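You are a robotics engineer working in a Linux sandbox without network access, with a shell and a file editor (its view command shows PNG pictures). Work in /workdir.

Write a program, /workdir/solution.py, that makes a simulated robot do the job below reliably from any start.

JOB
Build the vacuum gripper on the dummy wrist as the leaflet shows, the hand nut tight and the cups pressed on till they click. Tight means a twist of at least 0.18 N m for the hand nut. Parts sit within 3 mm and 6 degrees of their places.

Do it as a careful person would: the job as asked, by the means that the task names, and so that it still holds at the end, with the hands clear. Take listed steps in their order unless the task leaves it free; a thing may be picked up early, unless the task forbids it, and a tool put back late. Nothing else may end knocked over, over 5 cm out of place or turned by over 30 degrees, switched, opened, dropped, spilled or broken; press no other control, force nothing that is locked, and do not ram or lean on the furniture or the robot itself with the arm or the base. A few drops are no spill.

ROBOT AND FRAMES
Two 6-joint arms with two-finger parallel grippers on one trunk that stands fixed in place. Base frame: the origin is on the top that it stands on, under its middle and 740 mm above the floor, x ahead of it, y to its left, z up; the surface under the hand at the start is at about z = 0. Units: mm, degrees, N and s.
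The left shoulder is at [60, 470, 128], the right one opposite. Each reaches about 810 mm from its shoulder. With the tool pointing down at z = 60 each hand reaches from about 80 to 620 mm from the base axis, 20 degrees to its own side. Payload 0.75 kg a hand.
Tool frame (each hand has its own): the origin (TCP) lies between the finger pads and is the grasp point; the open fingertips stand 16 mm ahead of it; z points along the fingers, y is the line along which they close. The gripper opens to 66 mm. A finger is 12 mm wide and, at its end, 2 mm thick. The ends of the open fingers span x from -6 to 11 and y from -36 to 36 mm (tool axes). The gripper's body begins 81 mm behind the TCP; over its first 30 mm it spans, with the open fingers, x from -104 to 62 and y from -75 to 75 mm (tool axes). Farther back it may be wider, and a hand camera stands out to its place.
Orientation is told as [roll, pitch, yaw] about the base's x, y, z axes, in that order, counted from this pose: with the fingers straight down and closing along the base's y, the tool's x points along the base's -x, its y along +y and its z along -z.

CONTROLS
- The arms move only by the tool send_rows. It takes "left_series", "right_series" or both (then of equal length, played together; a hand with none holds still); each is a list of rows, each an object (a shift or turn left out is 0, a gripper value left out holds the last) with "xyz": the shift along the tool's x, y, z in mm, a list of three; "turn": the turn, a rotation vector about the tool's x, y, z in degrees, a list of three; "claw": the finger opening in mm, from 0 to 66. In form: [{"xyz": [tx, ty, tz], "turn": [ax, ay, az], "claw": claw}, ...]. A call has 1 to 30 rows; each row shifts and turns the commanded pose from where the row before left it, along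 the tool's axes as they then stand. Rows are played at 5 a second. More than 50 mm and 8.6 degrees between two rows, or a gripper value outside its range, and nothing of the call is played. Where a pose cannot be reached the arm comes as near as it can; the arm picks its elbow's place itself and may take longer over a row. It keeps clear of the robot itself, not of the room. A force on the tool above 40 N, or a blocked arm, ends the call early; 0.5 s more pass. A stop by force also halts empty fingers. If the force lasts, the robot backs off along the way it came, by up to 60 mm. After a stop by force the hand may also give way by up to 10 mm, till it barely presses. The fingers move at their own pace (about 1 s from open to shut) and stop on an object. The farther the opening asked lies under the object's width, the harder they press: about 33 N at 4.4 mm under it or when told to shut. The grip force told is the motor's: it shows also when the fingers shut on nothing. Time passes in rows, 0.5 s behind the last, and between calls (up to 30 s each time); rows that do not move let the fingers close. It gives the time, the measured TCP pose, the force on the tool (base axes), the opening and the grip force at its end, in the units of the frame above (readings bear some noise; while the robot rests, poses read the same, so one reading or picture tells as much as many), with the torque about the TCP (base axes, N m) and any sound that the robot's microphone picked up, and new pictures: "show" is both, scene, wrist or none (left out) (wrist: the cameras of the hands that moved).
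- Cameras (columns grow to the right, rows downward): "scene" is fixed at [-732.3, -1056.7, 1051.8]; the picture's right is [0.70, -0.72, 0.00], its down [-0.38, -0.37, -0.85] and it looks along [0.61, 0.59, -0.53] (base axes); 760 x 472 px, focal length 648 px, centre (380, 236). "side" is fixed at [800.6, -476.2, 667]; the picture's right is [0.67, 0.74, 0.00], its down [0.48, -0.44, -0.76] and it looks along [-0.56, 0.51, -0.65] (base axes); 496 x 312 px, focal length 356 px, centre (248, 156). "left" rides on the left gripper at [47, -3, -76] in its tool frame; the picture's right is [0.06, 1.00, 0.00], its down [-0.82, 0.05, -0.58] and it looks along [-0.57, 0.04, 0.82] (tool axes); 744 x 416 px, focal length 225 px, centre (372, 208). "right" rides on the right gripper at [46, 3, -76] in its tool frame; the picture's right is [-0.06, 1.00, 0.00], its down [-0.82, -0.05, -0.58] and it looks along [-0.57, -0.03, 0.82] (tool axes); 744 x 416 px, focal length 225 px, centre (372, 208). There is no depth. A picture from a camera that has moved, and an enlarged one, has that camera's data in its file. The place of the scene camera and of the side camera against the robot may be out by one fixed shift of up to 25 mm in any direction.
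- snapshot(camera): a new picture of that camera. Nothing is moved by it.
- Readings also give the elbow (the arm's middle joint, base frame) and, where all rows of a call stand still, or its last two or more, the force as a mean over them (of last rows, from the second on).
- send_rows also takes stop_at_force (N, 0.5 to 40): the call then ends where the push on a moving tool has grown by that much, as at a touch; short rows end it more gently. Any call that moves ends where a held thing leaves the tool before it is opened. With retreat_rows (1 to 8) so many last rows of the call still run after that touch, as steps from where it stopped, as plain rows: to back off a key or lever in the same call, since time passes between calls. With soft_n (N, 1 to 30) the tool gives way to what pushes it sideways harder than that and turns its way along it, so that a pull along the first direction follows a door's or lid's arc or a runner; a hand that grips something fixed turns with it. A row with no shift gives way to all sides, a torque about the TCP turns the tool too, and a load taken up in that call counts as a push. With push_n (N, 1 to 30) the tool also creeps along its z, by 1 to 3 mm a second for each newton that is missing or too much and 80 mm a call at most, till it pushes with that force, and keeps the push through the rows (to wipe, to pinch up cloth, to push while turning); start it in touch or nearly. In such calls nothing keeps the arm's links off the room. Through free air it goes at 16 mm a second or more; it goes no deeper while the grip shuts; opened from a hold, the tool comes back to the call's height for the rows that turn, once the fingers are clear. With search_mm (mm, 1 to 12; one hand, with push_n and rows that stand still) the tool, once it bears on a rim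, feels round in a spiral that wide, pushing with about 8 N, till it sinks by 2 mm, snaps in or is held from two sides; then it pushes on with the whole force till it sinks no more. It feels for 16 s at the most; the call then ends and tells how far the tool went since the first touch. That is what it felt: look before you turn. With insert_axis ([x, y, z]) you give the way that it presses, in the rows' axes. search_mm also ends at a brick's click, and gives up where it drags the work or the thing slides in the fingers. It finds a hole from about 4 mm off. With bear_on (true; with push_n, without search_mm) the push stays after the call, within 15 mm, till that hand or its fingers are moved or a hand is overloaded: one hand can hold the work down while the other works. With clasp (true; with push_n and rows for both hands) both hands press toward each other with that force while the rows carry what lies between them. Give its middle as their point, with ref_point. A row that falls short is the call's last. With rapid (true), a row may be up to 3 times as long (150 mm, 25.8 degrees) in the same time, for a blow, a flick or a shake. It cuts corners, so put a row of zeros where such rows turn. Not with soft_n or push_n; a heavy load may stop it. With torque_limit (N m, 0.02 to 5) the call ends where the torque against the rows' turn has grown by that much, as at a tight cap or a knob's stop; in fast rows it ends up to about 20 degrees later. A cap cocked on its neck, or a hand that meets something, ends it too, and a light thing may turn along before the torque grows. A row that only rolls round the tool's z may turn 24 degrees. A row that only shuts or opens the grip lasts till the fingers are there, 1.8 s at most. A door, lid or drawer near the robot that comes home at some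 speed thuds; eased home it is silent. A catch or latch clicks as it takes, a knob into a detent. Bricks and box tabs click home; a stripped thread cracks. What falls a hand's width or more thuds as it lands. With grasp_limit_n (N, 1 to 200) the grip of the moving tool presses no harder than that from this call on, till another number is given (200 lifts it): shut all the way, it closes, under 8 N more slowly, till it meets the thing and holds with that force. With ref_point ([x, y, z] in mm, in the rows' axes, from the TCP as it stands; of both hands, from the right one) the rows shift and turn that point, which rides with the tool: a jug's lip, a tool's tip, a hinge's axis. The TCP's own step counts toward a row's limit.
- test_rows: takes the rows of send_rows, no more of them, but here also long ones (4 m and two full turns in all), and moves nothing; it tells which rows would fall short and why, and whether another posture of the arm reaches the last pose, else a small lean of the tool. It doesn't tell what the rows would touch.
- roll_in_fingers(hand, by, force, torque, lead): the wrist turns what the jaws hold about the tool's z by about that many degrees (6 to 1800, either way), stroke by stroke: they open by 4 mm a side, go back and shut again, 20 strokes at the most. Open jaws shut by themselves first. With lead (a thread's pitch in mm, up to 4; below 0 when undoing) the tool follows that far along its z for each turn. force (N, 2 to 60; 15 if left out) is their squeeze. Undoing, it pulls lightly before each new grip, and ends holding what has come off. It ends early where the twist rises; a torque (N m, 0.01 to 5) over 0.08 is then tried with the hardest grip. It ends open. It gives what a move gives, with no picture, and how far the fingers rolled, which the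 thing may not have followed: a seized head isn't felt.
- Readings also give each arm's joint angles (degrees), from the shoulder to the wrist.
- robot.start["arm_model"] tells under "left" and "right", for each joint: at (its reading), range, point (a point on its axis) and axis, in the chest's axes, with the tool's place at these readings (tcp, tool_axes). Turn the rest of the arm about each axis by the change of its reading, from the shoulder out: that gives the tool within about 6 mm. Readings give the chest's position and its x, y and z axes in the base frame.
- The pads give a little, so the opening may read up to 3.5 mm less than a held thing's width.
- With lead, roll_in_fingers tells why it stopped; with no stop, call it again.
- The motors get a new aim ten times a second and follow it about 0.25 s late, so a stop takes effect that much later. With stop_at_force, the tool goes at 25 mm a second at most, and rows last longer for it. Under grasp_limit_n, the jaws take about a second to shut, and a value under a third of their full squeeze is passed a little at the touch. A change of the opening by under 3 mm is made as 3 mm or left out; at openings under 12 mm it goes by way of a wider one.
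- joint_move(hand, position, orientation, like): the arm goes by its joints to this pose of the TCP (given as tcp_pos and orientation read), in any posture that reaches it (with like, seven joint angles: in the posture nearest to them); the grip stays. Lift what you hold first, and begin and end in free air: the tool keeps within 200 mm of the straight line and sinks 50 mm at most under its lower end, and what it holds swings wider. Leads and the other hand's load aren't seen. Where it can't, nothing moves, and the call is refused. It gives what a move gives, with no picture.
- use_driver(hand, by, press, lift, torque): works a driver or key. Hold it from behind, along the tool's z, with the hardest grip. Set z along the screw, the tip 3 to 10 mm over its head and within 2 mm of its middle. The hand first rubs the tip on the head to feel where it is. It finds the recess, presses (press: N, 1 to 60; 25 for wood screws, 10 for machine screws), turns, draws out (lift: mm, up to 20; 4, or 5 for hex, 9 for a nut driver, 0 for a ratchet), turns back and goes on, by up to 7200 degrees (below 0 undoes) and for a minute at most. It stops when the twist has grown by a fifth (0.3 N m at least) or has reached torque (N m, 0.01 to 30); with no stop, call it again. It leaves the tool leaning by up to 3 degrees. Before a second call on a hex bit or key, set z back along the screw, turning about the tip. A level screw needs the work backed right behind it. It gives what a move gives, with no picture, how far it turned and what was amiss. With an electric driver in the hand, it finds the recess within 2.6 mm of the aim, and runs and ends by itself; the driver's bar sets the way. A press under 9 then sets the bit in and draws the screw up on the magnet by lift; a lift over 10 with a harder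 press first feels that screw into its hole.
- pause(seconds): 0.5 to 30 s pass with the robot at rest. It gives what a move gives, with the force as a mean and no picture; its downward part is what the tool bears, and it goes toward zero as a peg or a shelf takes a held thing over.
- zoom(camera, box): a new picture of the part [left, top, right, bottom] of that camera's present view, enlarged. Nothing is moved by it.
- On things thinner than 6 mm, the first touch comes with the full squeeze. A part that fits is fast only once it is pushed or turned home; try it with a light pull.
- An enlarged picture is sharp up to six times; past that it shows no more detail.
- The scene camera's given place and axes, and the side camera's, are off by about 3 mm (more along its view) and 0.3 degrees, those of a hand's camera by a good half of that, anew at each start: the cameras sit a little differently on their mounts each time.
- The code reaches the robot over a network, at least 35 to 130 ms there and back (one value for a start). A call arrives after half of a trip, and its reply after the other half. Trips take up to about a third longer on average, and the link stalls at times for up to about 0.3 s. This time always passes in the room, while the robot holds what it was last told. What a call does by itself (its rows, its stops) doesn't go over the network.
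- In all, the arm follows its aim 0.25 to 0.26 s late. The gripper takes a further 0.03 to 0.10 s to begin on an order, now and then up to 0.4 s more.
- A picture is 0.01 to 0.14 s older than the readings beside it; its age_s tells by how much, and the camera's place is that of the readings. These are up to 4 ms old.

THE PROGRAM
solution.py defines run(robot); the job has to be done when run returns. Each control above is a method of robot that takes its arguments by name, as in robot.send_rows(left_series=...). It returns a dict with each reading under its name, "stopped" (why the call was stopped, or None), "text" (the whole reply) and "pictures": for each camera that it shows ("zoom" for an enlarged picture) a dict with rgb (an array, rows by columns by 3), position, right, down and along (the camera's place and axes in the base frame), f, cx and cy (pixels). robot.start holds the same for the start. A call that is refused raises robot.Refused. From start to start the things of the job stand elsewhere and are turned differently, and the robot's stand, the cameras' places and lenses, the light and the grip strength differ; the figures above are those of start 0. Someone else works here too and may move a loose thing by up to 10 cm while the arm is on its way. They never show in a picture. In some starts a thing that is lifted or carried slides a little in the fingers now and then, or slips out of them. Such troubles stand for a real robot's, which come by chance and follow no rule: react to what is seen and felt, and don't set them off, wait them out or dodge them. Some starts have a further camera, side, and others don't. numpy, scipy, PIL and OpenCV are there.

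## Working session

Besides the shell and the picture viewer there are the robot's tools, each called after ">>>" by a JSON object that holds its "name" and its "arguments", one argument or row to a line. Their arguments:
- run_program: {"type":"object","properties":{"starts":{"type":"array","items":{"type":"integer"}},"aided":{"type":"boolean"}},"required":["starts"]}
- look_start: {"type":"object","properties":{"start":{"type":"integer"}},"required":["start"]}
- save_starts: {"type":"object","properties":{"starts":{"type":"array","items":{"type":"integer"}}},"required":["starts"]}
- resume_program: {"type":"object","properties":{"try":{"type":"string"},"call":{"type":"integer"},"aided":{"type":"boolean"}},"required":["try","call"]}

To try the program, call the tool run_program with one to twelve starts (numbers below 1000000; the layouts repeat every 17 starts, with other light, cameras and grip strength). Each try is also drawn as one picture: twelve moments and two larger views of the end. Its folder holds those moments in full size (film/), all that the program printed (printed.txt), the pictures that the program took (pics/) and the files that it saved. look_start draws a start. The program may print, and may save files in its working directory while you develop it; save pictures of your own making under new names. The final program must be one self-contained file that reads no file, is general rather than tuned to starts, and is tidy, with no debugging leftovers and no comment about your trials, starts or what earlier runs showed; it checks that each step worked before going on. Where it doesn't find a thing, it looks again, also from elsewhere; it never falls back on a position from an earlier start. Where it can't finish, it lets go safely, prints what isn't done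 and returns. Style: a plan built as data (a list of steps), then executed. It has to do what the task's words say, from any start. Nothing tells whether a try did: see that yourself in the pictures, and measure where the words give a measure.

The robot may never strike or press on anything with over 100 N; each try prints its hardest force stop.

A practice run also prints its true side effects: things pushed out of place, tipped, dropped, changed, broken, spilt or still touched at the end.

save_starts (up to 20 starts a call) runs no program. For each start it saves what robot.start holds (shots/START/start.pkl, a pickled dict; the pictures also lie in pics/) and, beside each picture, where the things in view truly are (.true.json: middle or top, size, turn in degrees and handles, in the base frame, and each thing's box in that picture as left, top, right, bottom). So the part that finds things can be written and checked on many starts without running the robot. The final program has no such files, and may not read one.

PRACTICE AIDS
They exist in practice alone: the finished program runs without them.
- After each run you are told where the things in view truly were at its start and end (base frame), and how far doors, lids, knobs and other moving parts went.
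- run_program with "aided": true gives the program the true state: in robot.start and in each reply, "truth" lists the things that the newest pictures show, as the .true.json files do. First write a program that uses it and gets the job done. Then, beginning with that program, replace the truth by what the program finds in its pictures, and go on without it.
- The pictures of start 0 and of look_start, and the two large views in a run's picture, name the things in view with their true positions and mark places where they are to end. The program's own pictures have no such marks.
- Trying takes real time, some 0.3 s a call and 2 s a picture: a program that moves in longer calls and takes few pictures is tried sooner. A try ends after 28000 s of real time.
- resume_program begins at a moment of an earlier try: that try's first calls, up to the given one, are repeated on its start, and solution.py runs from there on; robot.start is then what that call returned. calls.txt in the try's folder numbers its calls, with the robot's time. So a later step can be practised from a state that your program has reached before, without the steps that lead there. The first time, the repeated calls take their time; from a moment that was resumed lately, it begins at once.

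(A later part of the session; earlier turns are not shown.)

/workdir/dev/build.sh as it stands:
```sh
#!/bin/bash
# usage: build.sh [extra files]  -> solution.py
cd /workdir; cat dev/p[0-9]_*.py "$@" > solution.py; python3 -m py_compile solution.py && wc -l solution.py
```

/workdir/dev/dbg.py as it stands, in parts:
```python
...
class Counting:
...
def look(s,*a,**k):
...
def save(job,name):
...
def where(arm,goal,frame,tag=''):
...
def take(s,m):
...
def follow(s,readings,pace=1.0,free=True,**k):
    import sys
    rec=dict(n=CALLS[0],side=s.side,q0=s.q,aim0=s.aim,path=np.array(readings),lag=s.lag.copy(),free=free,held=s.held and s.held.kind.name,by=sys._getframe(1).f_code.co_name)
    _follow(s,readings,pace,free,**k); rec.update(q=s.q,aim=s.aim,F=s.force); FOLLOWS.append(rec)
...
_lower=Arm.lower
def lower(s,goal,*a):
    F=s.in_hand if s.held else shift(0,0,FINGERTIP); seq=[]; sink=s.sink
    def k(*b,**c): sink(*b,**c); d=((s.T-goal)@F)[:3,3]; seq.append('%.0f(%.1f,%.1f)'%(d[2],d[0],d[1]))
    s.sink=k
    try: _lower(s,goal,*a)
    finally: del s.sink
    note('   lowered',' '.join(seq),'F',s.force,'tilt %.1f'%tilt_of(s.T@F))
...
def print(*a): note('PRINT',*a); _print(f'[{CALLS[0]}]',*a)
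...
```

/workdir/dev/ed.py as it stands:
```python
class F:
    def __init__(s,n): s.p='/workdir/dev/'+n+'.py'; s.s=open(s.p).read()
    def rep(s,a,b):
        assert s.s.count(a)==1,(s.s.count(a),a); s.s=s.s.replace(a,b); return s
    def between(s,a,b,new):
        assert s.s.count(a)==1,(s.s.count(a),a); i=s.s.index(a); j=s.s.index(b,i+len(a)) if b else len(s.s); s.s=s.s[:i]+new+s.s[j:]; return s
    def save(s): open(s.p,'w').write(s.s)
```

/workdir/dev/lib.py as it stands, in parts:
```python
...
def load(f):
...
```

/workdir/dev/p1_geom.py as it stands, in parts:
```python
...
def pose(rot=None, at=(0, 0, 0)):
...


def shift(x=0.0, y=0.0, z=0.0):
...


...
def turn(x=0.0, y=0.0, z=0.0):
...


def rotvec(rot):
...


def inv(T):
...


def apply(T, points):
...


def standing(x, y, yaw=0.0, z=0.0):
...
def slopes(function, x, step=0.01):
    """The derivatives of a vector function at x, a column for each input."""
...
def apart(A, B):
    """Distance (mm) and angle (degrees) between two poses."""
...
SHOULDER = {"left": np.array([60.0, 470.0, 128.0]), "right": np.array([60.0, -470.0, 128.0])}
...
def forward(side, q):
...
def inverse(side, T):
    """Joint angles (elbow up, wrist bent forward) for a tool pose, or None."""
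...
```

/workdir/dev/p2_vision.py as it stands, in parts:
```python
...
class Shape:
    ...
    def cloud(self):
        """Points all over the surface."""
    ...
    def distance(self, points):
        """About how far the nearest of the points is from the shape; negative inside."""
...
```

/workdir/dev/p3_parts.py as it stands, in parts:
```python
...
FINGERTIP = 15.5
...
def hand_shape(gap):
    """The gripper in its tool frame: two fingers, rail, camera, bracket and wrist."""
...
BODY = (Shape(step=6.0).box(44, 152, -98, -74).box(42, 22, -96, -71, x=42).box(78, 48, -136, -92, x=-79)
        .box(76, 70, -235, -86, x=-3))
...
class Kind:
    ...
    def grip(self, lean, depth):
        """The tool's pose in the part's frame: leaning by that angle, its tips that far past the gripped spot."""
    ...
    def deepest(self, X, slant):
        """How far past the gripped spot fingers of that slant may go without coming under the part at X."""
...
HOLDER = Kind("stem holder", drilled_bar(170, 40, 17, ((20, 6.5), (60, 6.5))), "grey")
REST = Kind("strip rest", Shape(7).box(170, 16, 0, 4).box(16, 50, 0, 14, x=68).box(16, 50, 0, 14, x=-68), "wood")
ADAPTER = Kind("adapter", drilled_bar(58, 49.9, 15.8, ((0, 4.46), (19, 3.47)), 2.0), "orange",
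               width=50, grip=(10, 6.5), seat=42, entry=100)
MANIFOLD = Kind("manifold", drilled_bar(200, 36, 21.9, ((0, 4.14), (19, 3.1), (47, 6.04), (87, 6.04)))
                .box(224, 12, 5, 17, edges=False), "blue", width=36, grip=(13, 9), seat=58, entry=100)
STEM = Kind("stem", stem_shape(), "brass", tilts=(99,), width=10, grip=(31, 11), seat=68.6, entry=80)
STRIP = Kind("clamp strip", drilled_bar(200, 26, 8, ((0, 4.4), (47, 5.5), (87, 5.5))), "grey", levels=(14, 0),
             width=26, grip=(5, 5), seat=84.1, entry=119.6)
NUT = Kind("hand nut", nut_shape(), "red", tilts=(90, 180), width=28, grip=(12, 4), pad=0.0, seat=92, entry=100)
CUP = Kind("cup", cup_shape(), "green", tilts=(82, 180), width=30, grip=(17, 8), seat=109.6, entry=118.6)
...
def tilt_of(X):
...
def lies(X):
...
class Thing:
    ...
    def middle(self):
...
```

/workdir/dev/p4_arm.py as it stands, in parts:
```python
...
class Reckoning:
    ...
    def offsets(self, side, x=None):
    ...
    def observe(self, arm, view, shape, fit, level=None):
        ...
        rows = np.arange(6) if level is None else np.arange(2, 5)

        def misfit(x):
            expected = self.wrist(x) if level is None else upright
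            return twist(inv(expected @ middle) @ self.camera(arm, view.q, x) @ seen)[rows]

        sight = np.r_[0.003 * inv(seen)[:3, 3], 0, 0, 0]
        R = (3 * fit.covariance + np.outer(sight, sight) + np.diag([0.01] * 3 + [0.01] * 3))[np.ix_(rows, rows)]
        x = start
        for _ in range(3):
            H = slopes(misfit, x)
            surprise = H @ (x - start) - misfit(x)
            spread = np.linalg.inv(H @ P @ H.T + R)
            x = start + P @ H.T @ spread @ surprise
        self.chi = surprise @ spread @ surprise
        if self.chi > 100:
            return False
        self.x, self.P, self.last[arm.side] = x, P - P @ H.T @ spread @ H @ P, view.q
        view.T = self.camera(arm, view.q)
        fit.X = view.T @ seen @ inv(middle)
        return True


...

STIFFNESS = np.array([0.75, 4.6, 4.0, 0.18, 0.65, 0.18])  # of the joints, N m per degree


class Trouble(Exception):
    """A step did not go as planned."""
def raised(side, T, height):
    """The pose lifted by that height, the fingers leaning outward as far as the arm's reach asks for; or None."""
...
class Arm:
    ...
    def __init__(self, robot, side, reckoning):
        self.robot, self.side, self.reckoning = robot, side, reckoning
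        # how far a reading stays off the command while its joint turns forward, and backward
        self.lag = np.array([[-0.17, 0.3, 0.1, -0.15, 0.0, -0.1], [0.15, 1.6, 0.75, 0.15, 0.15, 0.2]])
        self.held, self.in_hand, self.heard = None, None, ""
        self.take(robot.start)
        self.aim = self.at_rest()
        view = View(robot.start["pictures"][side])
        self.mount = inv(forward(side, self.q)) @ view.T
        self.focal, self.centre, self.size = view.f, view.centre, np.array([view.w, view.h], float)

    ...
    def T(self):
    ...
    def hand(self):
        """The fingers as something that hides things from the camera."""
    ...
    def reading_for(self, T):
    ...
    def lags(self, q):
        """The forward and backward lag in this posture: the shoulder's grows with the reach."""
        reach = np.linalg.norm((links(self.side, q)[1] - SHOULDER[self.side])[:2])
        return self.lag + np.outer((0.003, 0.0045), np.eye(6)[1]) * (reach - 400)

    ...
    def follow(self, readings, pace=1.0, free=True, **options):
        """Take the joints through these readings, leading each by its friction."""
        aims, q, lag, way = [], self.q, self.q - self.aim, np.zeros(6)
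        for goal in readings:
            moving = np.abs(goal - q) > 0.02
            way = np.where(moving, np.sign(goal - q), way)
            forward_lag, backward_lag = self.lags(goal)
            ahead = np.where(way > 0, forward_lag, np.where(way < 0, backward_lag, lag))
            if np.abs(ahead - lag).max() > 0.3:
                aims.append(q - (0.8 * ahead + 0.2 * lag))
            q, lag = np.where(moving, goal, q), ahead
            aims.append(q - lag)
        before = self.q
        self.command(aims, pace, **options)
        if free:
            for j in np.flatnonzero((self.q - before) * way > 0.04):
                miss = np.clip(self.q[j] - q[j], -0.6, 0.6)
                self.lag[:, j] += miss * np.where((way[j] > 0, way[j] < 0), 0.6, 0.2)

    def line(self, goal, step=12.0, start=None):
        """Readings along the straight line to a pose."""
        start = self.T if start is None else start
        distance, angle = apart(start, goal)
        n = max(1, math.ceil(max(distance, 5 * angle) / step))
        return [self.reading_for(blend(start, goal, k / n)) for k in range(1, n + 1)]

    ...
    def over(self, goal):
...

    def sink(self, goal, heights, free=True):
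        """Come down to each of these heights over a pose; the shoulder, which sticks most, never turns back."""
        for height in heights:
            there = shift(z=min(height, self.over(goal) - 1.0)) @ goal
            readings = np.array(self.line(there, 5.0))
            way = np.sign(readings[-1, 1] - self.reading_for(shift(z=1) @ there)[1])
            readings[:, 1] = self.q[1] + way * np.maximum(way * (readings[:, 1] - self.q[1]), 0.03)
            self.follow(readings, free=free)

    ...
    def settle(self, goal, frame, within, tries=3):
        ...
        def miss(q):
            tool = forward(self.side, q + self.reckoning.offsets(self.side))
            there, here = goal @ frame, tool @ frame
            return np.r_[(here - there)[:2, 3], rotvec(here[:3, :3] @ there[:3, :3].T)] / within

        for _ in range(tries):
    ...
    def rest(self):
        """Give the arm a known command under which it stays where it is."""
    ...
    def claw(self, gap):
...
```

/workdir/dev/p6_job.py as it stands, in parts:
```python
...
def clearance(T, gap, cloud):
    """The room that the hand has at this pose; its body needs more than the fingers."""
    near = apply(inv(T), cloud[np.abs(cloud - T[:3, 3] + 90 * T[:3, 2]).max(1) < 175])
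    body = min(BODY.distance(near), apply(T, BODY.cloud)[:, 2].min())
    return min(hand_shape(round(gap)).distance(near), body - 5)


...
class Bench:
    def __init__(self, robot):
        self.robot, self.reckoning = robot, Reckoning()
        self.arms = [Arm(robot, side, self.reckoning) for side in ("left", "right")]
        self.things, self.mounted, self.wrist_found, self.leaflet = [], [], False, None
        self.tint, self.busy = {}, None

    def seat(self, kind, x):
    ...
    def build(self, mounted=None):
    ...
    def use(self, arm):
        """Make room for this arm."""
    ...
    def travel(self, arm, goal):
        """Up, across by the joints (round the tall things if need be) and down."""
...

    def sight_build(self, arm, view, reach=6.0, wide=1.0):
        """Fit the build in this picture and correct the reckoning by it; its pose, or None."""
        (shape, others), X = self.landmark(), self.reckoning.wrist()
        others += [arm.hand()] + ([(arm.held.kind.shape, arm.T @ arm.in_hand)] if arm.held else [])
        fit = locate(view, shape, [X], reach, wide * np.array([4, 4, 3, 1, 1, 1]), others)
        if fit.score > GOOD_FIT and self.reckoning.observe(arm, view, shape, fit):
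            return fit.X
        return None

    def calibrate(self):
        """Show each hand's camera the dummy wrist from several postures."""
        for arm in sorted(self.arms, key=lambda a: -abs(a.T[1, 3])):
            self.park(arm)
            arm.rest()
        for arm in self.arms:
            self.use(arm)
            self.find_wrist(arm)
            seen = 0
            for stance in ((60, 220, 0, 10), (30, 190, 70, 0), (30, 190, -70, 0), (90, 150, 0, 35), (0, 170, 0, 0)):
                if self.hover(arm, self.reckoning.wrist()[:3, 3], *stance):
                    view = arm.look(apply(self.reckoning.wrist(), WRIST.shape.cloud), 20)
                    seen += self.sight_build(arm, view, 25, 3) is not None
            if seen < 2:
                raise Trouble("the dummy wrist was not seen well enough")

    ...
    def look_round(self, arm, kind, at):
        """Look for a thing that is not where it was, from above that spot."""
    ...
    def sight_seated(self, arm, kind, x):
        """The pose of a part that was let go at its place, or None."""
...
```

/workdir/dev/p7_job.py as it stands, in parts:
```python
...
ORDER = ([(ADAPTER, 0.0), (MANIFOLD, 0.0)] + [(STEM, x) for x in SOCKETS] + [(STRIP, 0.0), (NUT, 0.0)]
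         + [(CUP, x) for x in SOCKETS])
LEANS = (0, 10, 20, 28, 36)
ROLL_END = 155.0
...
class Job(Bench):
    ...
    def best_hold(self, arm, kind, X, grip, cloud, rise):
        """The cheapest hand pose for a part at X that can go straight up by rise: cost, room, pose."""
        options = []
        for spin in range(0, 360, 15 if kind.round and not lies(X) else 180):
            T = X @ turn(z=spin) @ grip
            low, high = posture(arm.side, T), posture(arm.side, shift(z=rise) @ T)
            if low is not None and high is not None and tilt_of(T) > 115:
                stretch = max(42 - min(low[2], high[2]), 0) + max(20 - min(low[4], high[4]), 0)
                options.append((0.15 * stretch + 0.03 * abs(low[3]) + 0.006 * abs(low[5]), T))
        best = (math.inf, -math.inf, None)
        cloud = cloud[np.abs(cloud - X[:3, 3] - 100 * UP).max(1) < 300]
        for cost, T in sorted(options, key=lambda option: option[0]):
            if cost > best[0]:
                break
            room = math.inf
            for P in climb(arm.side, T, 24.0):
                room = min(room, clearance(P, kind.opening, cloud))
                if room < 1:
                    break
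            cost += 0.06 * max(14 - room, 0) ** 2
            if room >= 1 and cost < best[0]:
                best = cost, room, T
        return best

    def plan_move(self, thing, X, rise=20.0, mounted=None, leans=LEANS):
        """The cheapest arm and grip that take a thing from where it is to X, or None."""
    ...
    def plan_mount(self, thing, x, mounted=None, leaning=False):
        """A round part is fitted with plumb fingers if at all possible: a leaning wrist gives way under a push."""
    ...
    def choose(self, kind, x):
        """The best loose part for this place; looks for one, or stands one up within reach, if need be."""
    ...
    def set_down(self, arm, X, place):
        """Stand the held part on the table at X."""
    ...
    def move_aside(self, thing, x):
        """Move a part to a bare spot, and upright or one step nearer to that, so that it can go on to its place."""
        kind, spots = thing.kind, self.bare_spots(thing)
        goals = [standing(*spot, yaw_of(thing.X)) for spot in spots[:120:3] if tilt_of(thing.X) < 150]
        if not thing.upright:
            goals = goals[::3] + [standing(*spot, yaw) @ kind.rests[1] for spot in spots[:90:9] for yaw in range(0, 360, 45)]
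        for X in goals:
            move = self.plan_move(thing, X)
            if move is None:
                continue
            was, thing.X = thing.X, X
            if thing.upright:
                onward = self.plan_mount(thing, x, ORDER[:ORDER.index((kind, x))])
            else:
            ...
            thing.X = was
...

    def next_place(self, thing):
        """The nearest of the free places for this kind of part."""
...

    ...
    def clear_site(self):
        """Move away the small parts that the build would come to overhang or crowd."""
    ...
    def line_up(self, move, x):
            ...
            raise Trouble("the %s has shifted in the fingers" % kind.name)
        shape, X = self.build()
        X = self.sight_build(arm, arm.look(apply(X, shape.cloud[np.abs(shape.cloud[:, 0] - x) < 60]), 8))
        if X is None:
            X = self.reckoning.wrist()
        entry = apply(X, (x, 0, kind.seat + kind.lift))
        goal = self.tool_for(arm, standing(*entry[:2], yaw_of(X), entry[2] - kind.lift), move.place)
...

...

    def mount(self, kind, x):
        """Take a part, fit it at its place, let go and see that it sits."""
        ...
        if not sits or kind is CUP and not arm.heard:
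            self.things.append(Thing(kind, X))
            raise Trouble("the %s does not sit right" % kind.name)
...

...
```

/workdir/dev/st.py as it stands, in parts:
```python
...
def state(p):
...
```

```bash
cd /workdir; cat > /tmp/e.py <<'E'
import sys; sys.path.insert(0,'/workdir/dev')
from ed import F
f=F('p4_arm')
f.between('''        x = start
        for _ in range(3):''','''        self.x, self.P, self.last''','''        for P in (P, 8 * P) if level is None and fit.score > 0.78 else (P,):
            x = start
            for _ in range(3):
                H = slopes(misfit, x)
                surprise = H @ (x - start) - misfit(x)
                spread = np.linalg.inv(H @ P @ H.T + R)
                x = start + P @ H.T @ spread @ surprise
            self.chi = surprise @ spread @ surprise
            if self.chi < 80:
                break
        else:
            return False
''')
f.rep('''STIFFNESS = np.array([0.75, 4.6, 4.0, 0.18, 0.65, 0.18])  # of the joints, N m per degree
''','''STIFFNESS = np.array([0.75, 4.6, 4.0, 0.18, 0.65, 0.18])  # of the joints, N m per degree
# how far a reading stays off the command while its joint turns forward, and backward
LAG = np.array([[-0.12, 0.25, 0.1, -0.15, 0.0, -0.05], [0.18, 1.6, 0.95, 0.15, 0.45, 0.2]])
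''')
f.between('''        # how far a reading stays off the command while its joint turns forward, and backward
        self.lag''','''        self.held''','''        self.sag = np.zeros(6)
''')
f.rep('''        return self.lag + np.outer((0.003, 0.0045), np.eye(6)[1]) * (reach - 400)''','''        return LAG + self.sag + np.outer((0.0017, 0.0043), np.eye(6)[1]) * (reach - 400)''')
f.between('''        if free:
            for j in''','''    def line(''','''        if np.abs(self.q - q).max() > 3.5:
            self.rest()
            raise Trouble("the arm fell short of a pose")
        if free:
            self.sag += 0.35 * np.where((self.q - before) * way > 0.04, np.clip(self.q - q, -1.5, 1.5), 0)

''')
f.between('''    def sink(self''','''    def lower(''','''    def miss(self, q, goal, frame):
        """How far frame, which rides on the tool, is at these readings from where goal puts it."""
        there, here = goal @ frame, forward(self.side, q + self.reckoning.offsets(self.side)) @ frame
        return np.r_[(here - there)[:3, 3], rotvec(here[:3, :3] @ there[:3, :3].T)]

    def sink(self, goal, heights, free=True):
        """Come down to each of these heights over a pose.

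        The shoulder, which sticks most, never turns back: elbow and wrist make up for it.
        """
        tip = self.in_hand if self.held else shift(z=FINGERTIP)
        J = slopes(lambda q: self.miss(q, goal, tip) / (1, 1, 0.5, 0.7, 0.7, 0.7), self.q)
        together = np.eye(6)[1]
        together[[2, 4]] = np.linalg.lstsq(J[:, [2, 4]], -J[:, 1], rcond=None)[0]
        for height in heights:
            there = shift(z=min(height, self.over(goal) - 1.0)) @ goal
            readings = np.array(self.line(there, 5.0))
            way = np.sign(readings[-1, 1] - self.reading_for(shift(z=1) @ there)[1])
            shoulder = self.q[1] + way * np.maximum(way * (readings[:, 1] - self.q[1]), 0.03)
            self.follow(readings + np.outer(shoulder - readings[:, 1], together), free=free)

''')
f.rep('''            tool = forward(self.side, q + self.reckoning.offsets(self.side))
            there, here = goal @ frame, tool @ frame
            return np.r_[(here - there)[:2, 3], rotvec(here[:3, :3] @ there[:3, :3].T)] / within
''','''            return np.delete(self.miss(q, goal, frame), 2) / within
''')
f.save()

f=F('p6_job')
f.rep('''    """The room that the hand has at this pose; its body needs more than the fingers."""
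    near = apply(inv(T), cloud[np.abs(cloud - T[:3, 3] + 90 * T[:3, 2]).max(1) < 175])
    body = min(BODY.distance(near), apply(T, BODY.cloud)[:, 2].min())
    return min(hand_shape(round(gap)).distance(near), body - 5)
''','''    """The room that the hand has at this pose; its body needs more than the fingers, most at the arms' feet."""
    near = apply(inv(T), cloud[np.abs(cloud - T[:3, 3] + 90 * T[:3, 2]).max(1) < 175])
    x, y, z = apply(T, BODY.cloud).T
    feet = min(np.hypot(np.hypot(x - a, y - b), np.maximum(z - 110, 0)).min() for a, b, _ in SHOULDER.values())
    return min(hand_shape(round(gap)).distance(near), BODY.distance(near) - 5, z.min() - 5, feet - 118)
''')
f.rep('''    def sight_build(self, arm, view, reach=6.0, wide=1.0):''','''    def sight_build(self, arm, view, reach=6.0, wide=1.0, screens=()):''')
f.rep('''        others += [arm.hand()] + ([(arm.held''','''        others += [arm.hand(), *screens] + ([(arm.held''')
f.rep('''    def calibrate(self):''','''    def sight_site(self, arm, x, screens=()):
        """The pose of the build, from a close look around this place on it."""
        shape, X = self.build()
        view = arm.look(apply(X, shape.cloud[np.abs(shape.cloud[:, 0] - x) < 60]), 8)
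        seen = self.sight_build(arm, view, screens=screens)
        return X if seen is None else seen

    def calibrate(self):''')
f.rep("self.tint, self.busy = {}, None","self.tint, self.busy, self.tried = {}, None, []")
f.save()

f=F('p7_job')
f.rep('''                stretch = max(42 - min(low[2], high[2]), 0) + max(20 - min(low[4], high[4]), 0)
                options.append((0.15 * stretch + 0.03 * abs(low[3]) + 0.006 * abs(low[5]), T))
''','''                stretch = max(48 - min(low[2], high[2]), 0) + max(20 - min(low[4], high[4]), 0)
                repeats = sum(np.less(apart(T, before), (15, 20)).all() for before in self.tried)
                options.append((0.15 * stretch + 0.03 * abs(low[3]) + 0.006 * abs(low[5]) + 3 * repeats, T))
''')
f.rep('''        self.use(arm)
        arm.claw(kind.opening)
        self.travel(arm, raised(arm.side, move.pick,''','''        self.tried.append(move.pick)
        self.use(arm)
        arm.claw(kind.opening)
        self.travel(arm, raised(arm.side, move.pick,''')
f.between('''        for X in goals:
            move = self.plan_move(thing, X)''','''    def next_place(''','''        best = None
        for number, X in enumerate(goals):
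            if best and best[0] < 0.15 * number + 1:
                break
            move = self.plan_move(thing, X)
            if move is None:
                continue
            was, thing.X = thing.X, X
            if thing.upright:
                onward = self.plan_mount(thing, x, ORDER[:ORDER.index((kind, x))])
            else:
                onward = self.plan_move(thing, standing(*thing.middle[:2]))
            thing.X = was
            if onward and onward.room > (10 if kind.round and not lies(X) else 2):
                cost = move.cost + onward.cost + 0.15 * number
                best = best if best and best[0] < cost else (cost, move, X)
        if best:
            _, move, X = best
            self.take(move)
            self.set_down(move.arm, X, move.place)
        return bool(best)

''')
f.between('''        shape, X = self.build()
        X = self.sight_build(arm, arm.look(apply(X, shape.cloud[np.abs(shape.cloud[:, 0] - x) < 60]), 8))''','''        entry = apply''','''        X = self.sight_site(arm, x)
''')
f.between('''        if X is None:
            self.look_round(arm, kind, self.seat(kind, x)[:3, 3])''','''            self.things.append(Thing(kind, X))''','''        if X is not None and not self.sits(kind, x, X):
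            self.sight_site(arm, x, [(kind.shape, X)])
            X = self.sight_seated(arm, kind, x)
        if X is None:
            self.look_round(arm, kind, self.seat(kind, x)[:3, 3])
            raise Trouble("the %s is not at its place" % kind.name)
        if not self.sits(kind, x, X) or kind is CUP and not arm.heard:
''')
f.rep('''    def mount(self, kind, x):''','''    def sits(self, kind, x, X):
        """Whether a part at X is at its place; the nut may still be high on the stud."""
        off = (X - self.seat(kind, x)) @ (0, 0, kind.shape.middle, 1)
        return math.hypot(*off[:2]) < 4.5 and off[2] < (10 if kind is NUT else 3.5) and tilt_of(X) < 6

    def mount(self, kind, x):''')
f.rep('''        shape, X = self.build()
        self.sight_build(arm, arm.look(apply(X, shape.cloud[np.abs(shape.cloud[:, 0]) < 60]), 8))
''','''        self.sight_site(arm, 0)
''')
f.save()
f=F('dbg'); f.rep("lag=s.lag.copy(),","lag=s.sag.copy(),"); f.save()
E
python3 /tmp/e.py; dev/build.sh dev/dbg.py; ls shots | head -30; cat shots/0/pics/*scene.true.json | head -c 900; grep -l "truth\|true.json" dev/x*.py
```

```text
1877 solution.py
0
1
10
11
12
13
14
15
16
2
3
4
5
6
7
8
9
{"time_s": 0.0, "things": [{"name": "wrist adapter", "centre": [412.0, 288.0, 8.0], "size": [58.0, 50.0, 16.0], "yaw": 140.0, "tilt": 0, "foot_top_z": [0.0, 16.0], "box": [312, 213, 331, 226]}, {"name": "vacuum manifold", "centre": [181.0, 36.0, 11.0], "size": [224.0, 36.0, 22.0], "yaw": -58.0, "tilt": 0, "foot_top_z": [0.0, 22.0], "box": [279, 270, 361, 293]}, {"name": "cup stem", "centre": [300.0, 116.0, 26.0], "size": [18.0, 18.0, 51.0], "yaw": 91.0, "tilt": 0, "foot_top_z": [0.0, 51.0], "box": [329, 241, 335, 257]}, {"name": "cup stem", "centre": [419.0, -260.0, 26.0], "size": [18.0, 18.0, 51.0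], "yaw": 11.0, "tilt": 0, "foot_top_z": [0.0, 51.0], "box": [457, 277, 464, 294]}, {"name": "cup stem", "centre": [460.0, 18.0, 26.0], "size": [18.0, 18.0, 51.0], "yaw": 150.0, "tilt": 0, "foot_top_z": [0.0, 51.0], "box": [391, 232, 397, 248]}, {"name": "cup stem", "centre": [419.0, -360.0, 26dev/x2.py
dev/x3.py
dev/x6.py
```

```bash
cd /workdir; cat dev/x6.py; ls runs | tail -30 | tr '\n' ' '
```

```text
import pickle
def hand(x,y,z,yaw,tilt=0): return standing(x,y,yaw,z)@turn(y=-tilt)@pose(TOOL_DOWN)
def run(robot):
    K=Reckoning(); arms={h:Arm(robot,h,K) for h in('left','right')}; LOG=[]
    park=lambda a:hand(260,np.sign(SHOULDER[a.side][1])*480,300,0)
    for a in sorted(arms.values(),key=lambda a:-abs(a.T[1,3])):
        a.follow([a.reading_for(park(a))]); a.resume_command()
    for h,a in arms.items():
        sg=1 if h=='left' else -1
        for x,y,z,yaw,tilt in[(230,170,330,0,-20),(260,170,330,0,5),(290,170,330,0,30),(290,170,330,0,55)]:
            a.follow([a.reading_for(hand(x,sg*y,z,yaw,tilt))]); v=a.look()
            LOG.append(dict(h=h,q=v.q,rgb=v.rgb,f=v.f,centre=v.centre,mount=a.mount,T=v.T,aim=a.aim))
        a.follow([a.reading_for(park(a))])
    pickle.dump((robot.start.get('truth'),LOG),open('log.pkl','wb'))
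020_start2 020_start5 020_start9 021_start0 022_start0 023_start0 024_start0 025_start0 025_start15 025_start2 025_start9 026_start0 026_start15 026_start2 027_start200 027_start201 027_start203 027_start204 027_start205 027_start207 027_start208 027_start209 028_start207 029_start204 029_start209 029_start210 029_start218 030_start218 031_start218 032_start209 
```

```bash
cd /workdir; python3 - <<'E'
import json,glob
for s in range(17):
    names={}
    for f in glob.glob(f'shots/{s}/pics/*.true.json'):
        d=json.load(open(f))
        for t in d['things']: names[(t['name'],tuple(t['centre']))]=t
    print(s,[k for k in d if k!='things'],len(names),[(k[0],k[1]) for k in names if k[0] not in('cup stem','suction cup','wrist adapter','vacuum manifold','clamp strip','hand nut','strip rest','leaflet')])
E
```

```text
0 ['time_s'] 15 [('stem holder', (355.0, -205.0, 9.0))]
1 ['time_s'] 15 [('stem holder', (355.0, -255.0, 9.0))]
2 ['time_s'] 15 [('stem holder', (305.0, -355.0, 9.0))]
3 ['time_s'] 15 [('stem holder', (355.0, -305.0, 9.0))]
4 ['time_s'] 15 [('stem holder', (355.0, -305.0, 9.0))]
5 ['time_s'] 15 [('stem holder', (305.0, -305.0, 9.0))]
6 ['time_s'] 15 [('stem holder', (305.0, -355.0, 9.0))]
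7 ['time_s'] 15 [('stem holder', (305.0, -305.0, 9.0))]
8 ['time_s'] 15 [('stem holder', (355.0, -255.0, 9.0))]
9 ['time_s'] 15 [('stem holder', (305.0, -205.0, 9.0))]
10 ['time_s'] 15 [('stem holder', (305.0, -255.0, 9.0))]
11 ['time_s'] 15 [('stem holder', (305.0, -305.0, 9.0))]
12 ['time_s'] 15 [('stem holder', (355.0, -255.0, 9.0))]
13 ['time_s'] 15 [('stem holder', (355.0, -305.0, 9.0))]
14 ['time_s'] 15 [('stem holder', (255.0, -355.0, 9.0))]
15 ['time_s'] 15 [('stem holder', (229.0, -231.0, 9.0))]
16 ['time_s'] 14 [('stem holder', (305.0, -205.0, 9.0))]
```

```bash
cd /workdir; cat > dev/dry.py <<'E'
from dev.st import *
import time
NAMES={'wrist adapter':ADAPTER,'vacuum manifold':MANIFOLD,'cup stem':STEM,'clamp strip':STRIP,'hand nut':NUT,'suction cup':CUP,'stem holder':HOLDER,'strip rest':REST}
def dry(s):
    job=state('029_start209/state_adapter.pkl'); job.tried=[]; job.things=[]; seen={}
    for f in glob.glob(f'shots/{s}/pics/*.true.json'):
        for t in json.load(open(f))['things']: seen[t['name'],tuple(t['centre'])]=t
    for t in seen.values():
        x,y,z=t['centre']
        if t['name']=='leaflet': job.leaflet=standing(x,y,t['yaw']+90)@shift(-72)
        else: job.things.append(Thing(NAMES[t['name']],standing(x,y,t['yaw'],14 if t['name']=='clamp strip' else 0)))
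        if t['name']=='stem holder': job.reckoning.x[30:]=x-50,y+235,90
    if s==15: job.reckoning.x[30:]=state('026_start15/state_adapter.pkl').reckoning.x[30:]
    out=[]
    def take(m):
        job.things.remove(m.thing); m.arm.held=m.thing
        out.append('%s%s %.0f/%.0f c%.1f r%.0f e%.0f'%(m.thing.kind.name.split()[-1][:3],m.arm.side[0].upper(),180-tilt_of(m.pick),180-tilt_of(m.place),m.cost,m.room,min(inverse(m.arm.side,m.pick)[2],inverse(m.arm.side,m.place)[2])))
    def set_down(arm,X,place): arm.held.X=X; job.things.append(arm.held); arm.held=None; out[-1]+=' ->(%.0f,%.0f)'%tuple(X[:2,3])
    def survey(*a): raise Trouble('survey')
    job.take,job.set_down,job.survey=take,set_down,survey; t=time.time()
    try:
        job.clear_site()
        for kind,x in ORDER: m=job.choose(kind,x); take(m); m.arm.held=None; job.mounted.append((kind,x))
    except Trouble as e: out.append('FAIL '+kind.name+' '+str(e))
    print(s,job.reckoning.x[30:32].round(),'%.0fs'%(time.time()-t),len(out)-12,' | '.join(out),flush=True)
for s in sys.argv[1:]: dry(int(s))
E
(timeout 560 dev/py dev/dry.py 0 1 2 3 4 5 6 7 8 > /tmp/d1 2>&1 & timeout 560 dev/py dev/dry.py 14 9 10 11 12 13 15 16 > /tmp/d2 2>&1; wait); cat /tmp/d1 /tmp/d2
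```

```text
0 [305.  30.] 43s 6 steL 0/0 c0.0 r19 e97 ->(220,140) | adaL 0/0 c6.9 r29 e72 | manL 0/0 c6.0 r28 e70 | steL 0/0 c1.7 r20 e90 | steR 0/0 c0.1 r29 e86 ->(180,-20) | steL 0/0 c1.7 r25 e74 | steR 0/0 c1.7 r66 e62 | steL 20/20 c1.1 r30 e63 ->(180,20) | steR 0/0 c1.7 r25 e74 | strL 0/0 c5.7 r12 e67 | nutL 20/20 c1.0 r14 e131 ->(220,320) | nutL 0/0 c2.3 r38 e66 | cupL 0/0 c0.0 r22 e58 | cupR 0/0 c0.0 r69 e103 ->(180,-80) | cupL 0/0 c0.4 r25 e49 | cupR 0/0 c0.0 r23 e58 | cupR 28/28 c3.4 r12 e65 ->(180,20) | cupR 0/0 c0.2 r17 e71
1 [305. -20.] 5s 1 nutR 0/0 c0.1 r20 e96 ->(180,-100) | adaR 0/0 c7.1 r34 e48 | manL 0/0 c7.3 r54 e51 | steL 0/0 c1.7 r29 e78 | steR 0/0 c3.6 r21 e42 | steR 0/0 c1.7 r26 e78 | steR 0/0 c1.7 r42 e88 | strL 10/10 c6.8 r12 e63 | nutR 0/0 c2.3 r19 e63 | cupL 0/0 c0.3 r28 e48 | cupR 0/0 c3.9 r15 e38 | cupR 0/0 c0.5 r12 e74 | cupR 0/0 c1.2 r10 e65
2 [ 255. -120.] 4s 2 steR 0/0 c0.1 r30 e74 ->(380,-80) | cupR 0/0 c0.2 r24 e131 ->(140,-200) | adaR 0/0 c7.5 r11 e59 | manL 20/20 c10.5 r59 e51 | steR 0/0 c1.8 r25 e74 | steR 0/0 c1.7 r25 e87 | steR 0/0 c1.7 r15 e108 | steR 0/0 c1.8 r16 e98 | strL 28/28 c8.6 r12 e63 | nutR 0/0 c2.2 r16 e97 | cupR 0/0 c0.1 r14 e72 | cupR 0/0 c0.2 r14 e83 | cupR 0/0 c3.6 r6 e104 | cupR 0/0 c6.7 r4 e111
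3 [305. -70.] 42s 2 adaL 20/20 c10.4 r15 e63 | manL 20/20 c9.2 r53 e61 | steR 0/0 c2.6 r47 e48 | steR 0/0 c1.7 r20 e64 | steR 0/0 c1.8 r30 e90 | steR 0/0 c8.8 r3 e99 | strL 20/20 c8.4 r12 e59 | nutL 20/20 c1.6 r11 e103 ->(180,0) | nutR 0/0 c2.2 r18 e78 | cupR 0/0 c2.2 r76 e41 | cupR 0/0 c0.2 r38 e60 | cupR 0/0 c0.2 r15 e87 | cupR 20/20 c2.3 r17 e90 ->(180,-100) | cupR 0/0 c0.3 r19 e95
4 [305. -70.] 14s 2 adaR 10/10 c8.7 r15 e68 | manL 20/20 c9.5 r48 e61 | steR 0/0 c2.6 r21 e48 | steR 0/0 c1.7 r17 e64 | steR 0/0 c1.7 r15 e90 | steR 0/0 c1.9 r25 e99 | strL 20/20 c8.4 r12 e61 | nutL 0/0 c0.1 r15 e52 ->(180,-60) | nutR 0/0 c2.3 r18 e78 | cupR 0/0 c2.2 r28 e41 | cupR 0/0 c0.2 r41 e60 | cupR 0/0 c9.1 r2 e87 | cupR 20/20 c1.1 r22 e124 ->(160,-240) | cupR 0/0 c0.2 r38 e95
5 [255. -70.] 5s 1 nutR 0/0 c0.0 r16 e114 ->(140,-140) | adaR 10/10 c9.1 r36 e49 | manL 10/10 c8.7 r83 e57 | steR 0/0 c1.7 r23 e58 | steR 0/0 c1.8 r15 e73 | steR 0/0 c1.7 r24 e96 | steR 0/0 c9.6 r3 e106 | strL 10/10 c7.5 r12 e52 | nutR 0/0 c2.3 r14 e86 | cupR 0/0 c0.1 r27 e53 | cupR 0/0 c0.2 r28 e69 | cupR 0/0 c0.1 r56 e94 | cupR 0/0 c0.9 r20 e46
6 [ 255. -120.] 8s 3 cupR 0/0 c0.1 r22 e130 ->(180,-280) | adaR 0/0 c7.2 r38 e93 | manR 0/0 c7.7 r62 e41 | steR 0/0 c1.7 r25 e76 | steR 0/0 c1.7 r55 e87 | steR 0/0 c8.6 r3 e108 | steR 20/20 c1.0 r21 e80 ->(380,-200) | steR 0/0 c1.7 r25 e100 | strL 28/28 c7.9 r12 e63 | nutL 0/0 c0.0 r47 e105 ->(160,80) | nutR 0/0 c2.2 r38 e52 | cupR 0/0 c0.0 r21 e72 | cupR 0/0 c0.2 r23 e83 | cupR 0/0 c0.1 r20 e104 | cupR 0/0 c0.4 r18 e111
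7 [255. -70.] 13s 2 adaR 0/0 c7.2 r27 e65 | manL 10/10 c8.5 r34 e57 | steL 0/0 c1.7 r22 e53 | steL 0/0 c1.7 r18 e56 | steR 0/0 c2.3 r13 e97 | steR 36/36 c1.9 r16 e126 ->(120,-280) | steR 0/0 c1.7 r20 e106 | strL 10/10 c7.6 r12 e52 | nutL 0/0 c0.1 r15 e104 ->(180,80) | nutR 0/0 c2.3 r18 e50 | cupR 0/0 c0.1 r21 e53 | cupR 0/0 c0.2 r56 e69 | cupR 0/0 c0.0 r25 e94 | cupR 0/0 c0.5 r33 e49
8 [305. -20.] 52s 5 cupR 0/0 c0.1 r22 e101 ->(240,-180) | adaL 0/0 c8.3 r30 e53 | manL 0/0 c7.7 r70 e51 | steL 0/0 c1.9 r13 e78 | steR 0/0 c3.6 r21 e42 | steR 0/0 c1.7 r22 e78 | steL 20/20 c1.3 r35 e62 ->(180,0) | steR 0/0 c1.7 r25 e80 | strL 10/10 c6.2 r12 e63 | nutR 20/20 c3.5 r10 e78 ->(180,-100) | nutR 0/0 c2.3 r18 e63 | cupR 0/0 c0.0 r30 e103 ->(180,-80) | cupL 0/0 c0.3 r17 e49 | cupR 0/0 c3.7 r54 e38 | cupR 0/0 c0.2 r14 e74 | cupR 36/36 c2.3 r16 e127 ->(220,-340) | cupR 0/0 c0.2 r28 e85
14 [ 205. -120.] 22s 2 cupR 0/0 c0.1 r34 e59 ->(180,60) | adaR 0/0 c6.8 r16 e108 | manL 20/20 c8.6 r45 e57 | steR 0/0 c1.7 r19 e82 | steR 0/0 c1.7 r17 e92 | steR 0/0 c1.8 r21 e73 | steR 36/36 c8.5 r4 e75 ->(340,-200) | steR 0/0 c1.7 r35 e107 | strL 28/28 c8.0 r12 e69 | nutR 0/0 c2.3 r35 e103 | cupR 0/0 c0.1 r15 e59 | cupR 0/0 c0.2 r14 e89 | cupR 0/0 c0.1 r16 e110 | cupR 0/0 c8.3 r2 e85
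9 [255.  30.] 4s 2 steR 0/0 c0.1 r27 e91 ->(160,-80) | adaR 28/28 c12.1 r21 e63 | manL 0/0 c6.3 r55 e78 | steL 0/0 c1.7 r25 e97 | steL 0/0 c1.8 r25 e50 | steR 0/0 c1.7 r27 e71 | steR 0/0 c1.7 r37 e83 | strL 0/0 c5.3 r12 e75 | nutL 0/0 c2.3 r14 e74 | cupL 0/0 c0.1 r14 e62 | cupR 0/0 c0.0 r19 e110 ->(140,-100) | cupL 0/0 c1.7 r17 e41 | cupR 0/0 c0.1 r30 e58 | cupR 0/0 c0.2 r76 e79
10 [255. -20.] 2s -9 steR 0/0 c0.0 r24 e105 ->(160,-120) | cupL 0/0 c0.0 r16 e79 ->(360,80) | FAIL adapter survey
11 [255. -70.] 57s 3 cupR 0/0 c0.1 r16 e99 ->(400,-220) | adaL 10/10 c9.4 r37 e57 | manL 10/10 c8.9 r40 e57 | steR 0/0 c1.7 r24 e58 | steR 0/0 c1.8 r33 e73 | steR 0/0 c1.7 r14 e97 | steL 20/20 c2.7 r11 e96 ->(160,60) | steR 0/0 c1.7 r16 e60 | strL 10/10 c7.2 r12 e52 | nutR 0/0 c2.8 r12 e72 | cupR 0/0 c0.1 r22 e53 | cupR 0/0 c0.2 r22 e69 | cupR 0/0 c0.5 r11 e94 | cupR 36/36 c8.7 r4 e129 ->(200,-340) | cupR 0/0 c0.3 r12 e102
12 [305. -20.] 7s 2 cupL 0/0 c0.1 r18 e91 ->(200,80) | adaL 0/0 c8.2 r32 e53 | manL 0/0 c7.7 r64 e51 | steR 0/0 c0.3 r15 e89 ->(120,-60) | steL 0/0 c1.7 r16 e62 | steR 0/0 c3.6 r31 e42 | steR 0/0 c1.7 r25 e69 | steR 0/0 c1.8 r21 e78 | strL 10/10 c6.9 r12 e63 | nutL 0/0 c3.5 r75 e45 | cupL 0/0 c0.5 r16 e74 | cupL 0/0 c1.1 r12 e53 | cupR 0/0 c0.0 r22 e74 | cupR 0/0 c0.2 r30 e85
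13 [305. -70.] 6s 2 steR 0/0 c0.1 r18 e69 ->(420,-100) | adaR 0/0 c7.3 r19 e77 | manL 20/20 c9.3 r44 e61 | steL 0/0 c2.0 r31 e48 | steR 0/0 c1.7 r14 e64 | steR 0/0 c1.8 r25 e69 | steR 0/0 c2.4 r15 e99 | strL 20/20 c8.5 r12 e61 | nutL 0/0 c0.1 r89 e88 ->(180,20) | nutR 0/0 c2.3 r24 e75 | cupR 0/0 c2.2 r18 e41 | cupR 0/0 c0.2 r46 e60 | cupR 0/0 c0.1 r33 e87 | cupR 0/0 c0.3 r13 e84
15 [257. -15.] 5s 1 nutL 0/0 c0.1 r16 e97 ->(260,180) | adaL 0/0 c7.2 r26 e64 | manL 0/0 c6.0 r51 e62 | steL 0/0 c2.9 r35 e43 | steR 0/0 c2.0 r34 e51 | steR 0/0 c1.7 r57 e84 | steR 0/0 c1.7 r23 e94 | strL 0/0 c5.3 r12 e59 | nutL 0/0 c2.3 r18 e58 | cupL 0/0 c0.2 r18 e71 | cupR 0/0 c1.5 r44 e46 | cupR 0/0 c0.0 r29 e79 | cupR 0/0 c0.2 r26 e90
16 [255.  30.] 35s 2 adaL 0/0 c7.1 r52 e79 | manL 0/0 c6.2 r56 e78 | steL 0/0 c1.8 r15 e75 | steR 0/0 c0.0 r29 e105 ->(140,-80) | steL 0/0 c1.7 r25 e52 | steR 0/0 c1.7 r34 e71 | steR 0/0 c1.9 r20 e83 | strL 0/0 c5.6 r12 e75 | nutL 20/20 c1.8 r11 e115 ->(140,40) | nutL 0/0 c2.4 r13 e74 | cupL 0/0 c0.5 r14 e94 | cupL 0/0 c7.0 r4 e81 | cupR 0/0 c0.1 r28 e66 | cupR 0/0 c0.2 r34 e79
```

```bash
cd /workdir; python3 - <<'E'
import json,glob
seen={}
for f in glob.glob('shots/10/pics/*.true.json'):
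    for t in json.load(open(f))['things']: seen[t['name'],tuple(t['centre'])]=t
for t in seen.values(): print(t['name'],t['centre'],t['yaw'])
E
ls shots/10/pics
```

```text
wrist adapter [72.0, 321.0, 8.0] -12.0
vacuum manifold [361.0, 285.0, 11.0] -91.0
cup stem [224.0, 123.0, 26.0] -7.0
cup stem [254.0, -124.0, 26.0] 72.0
cup stem [389.0, -336.0, 26.0] -28.0
cup stem [62.0, -315.0, 26.0] -175.0
clamp strip [258.0, 307.0, 18.0] -89.0
hand nut [186.0, -40.0, 9.0] -109.0
suction cup [275.0, 104.0, 12.0] 10.0
suction cup [389.0, -224.0, 12.0] -56.0
suction cup [185.0, -215.0, 12.0] -130.0
suction cup [179.0, -441.0, 12.0] -36.0
leaflet [554.0, 17.0, 133.0] -85.0
stem holder [305.0, -255.0, 9.0] -90.0
strip rest [258.0, 307.0, 7.0] -89.0
000_left.json
000_left.png
000_left.true.json
000_right.json
000_right.png
000_right.true.json
000_scene.json
000_scene.png
000_scene.true.json
000_side.json
000_side.png
000_side.true.json
```

View /workdir/shots/10/pics/000_scene.png

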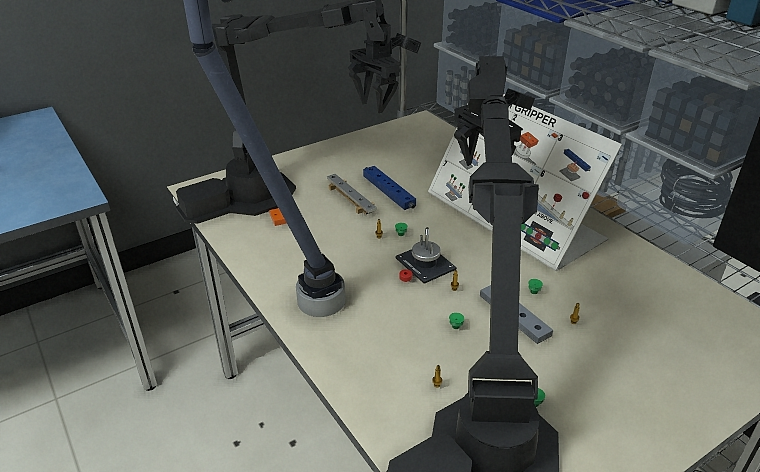

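```bash
cd /workdir; cat > /tmp/e.py <<'E'
import sys; sys.path.insert(0,'/workdir/dev')
from ed import F
f=F('p3_parts')
f.rep("width=50, grip=(10, 6.5)","width=58, grip=(10, 6.5)")
f.save()
f=F('p7_job')
f.rep('''        for lean, sign, arm in itertools.product(leans, (1, -1), self.arms):
''','''        for across, lean, sign, arm in itertools.product((0, 90) if kind is ADAPTER else (0,), leans, (1, -1), self.arms):
''')
f.rep('''            depth, cost = min(kind.deepest(thing.X, slants[0]), kind.deepest(X, slants[1])), 0.025 * sum(slants)
''','''            depth = min(kind.deepest(thing.X, slants[0]), kind.deepest(X, slants[1]))
            cost = 0.025 * (sum(slants) + 2 * across)
''')
f.rep("grip = kind.grip(sign * lean, depth)","grip = turn(z=across) @ kind.grip(sign * lean, depth)")
f.save()
E
python3 /tmp/e.py; dev/build.sh dev/dbg.py; dev/py dev/dry.py 10
```

```text
1878 solution.py
10 [255. -20.] 20s 4 steR 0/0 c0.0 r24 e105 ->(160,-120) | cupL 0/0 c0.0 r16 e79 ->(360,80) | adaL 28/28 c16.1 r13 e76 | manL 0/0 c6.2 r44 e61 | steL 0/0 c2.2 r11 e85 | steR 0/0 c1.7 r25 e54 | steR 0/0 c1.7 r48 e85 | steR 28/28 c1.7 r19 e98 ->(140,-140) | steR 0/0 c1.7 r25 e95 | strL 0/0 c5.5 r12 e58 | nutR 0/0 c6.7 r6 e71 | cupL 0/0 c0.1 r16 e79 | cupR 0/0 c1.0 r28 e48 | cupR 0/0 c0.1 r16 e82 | cupR 36/36 c11.9 r1 e128 ->(200,-320) | cupR 0/0 c0.2 r26 e92
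```

```bash
cd /workdir; sed -i 's/^LEANS = (0, 10, 20, 28, 36)/LEANS = (0, 10, 20, 28, 36, 44)/' dev/p7_job.py; dev/build.sh dev/dbg.py; dev/py dev/dry.py 10 | cut -c380-
```

```text
1878 solution.py
 0/0 c0.1 r16 e82 | cupR 36/36 c11.9 r1 e128 ->(200,-320) | cupR 0/0 c0.2 r26 e92
```

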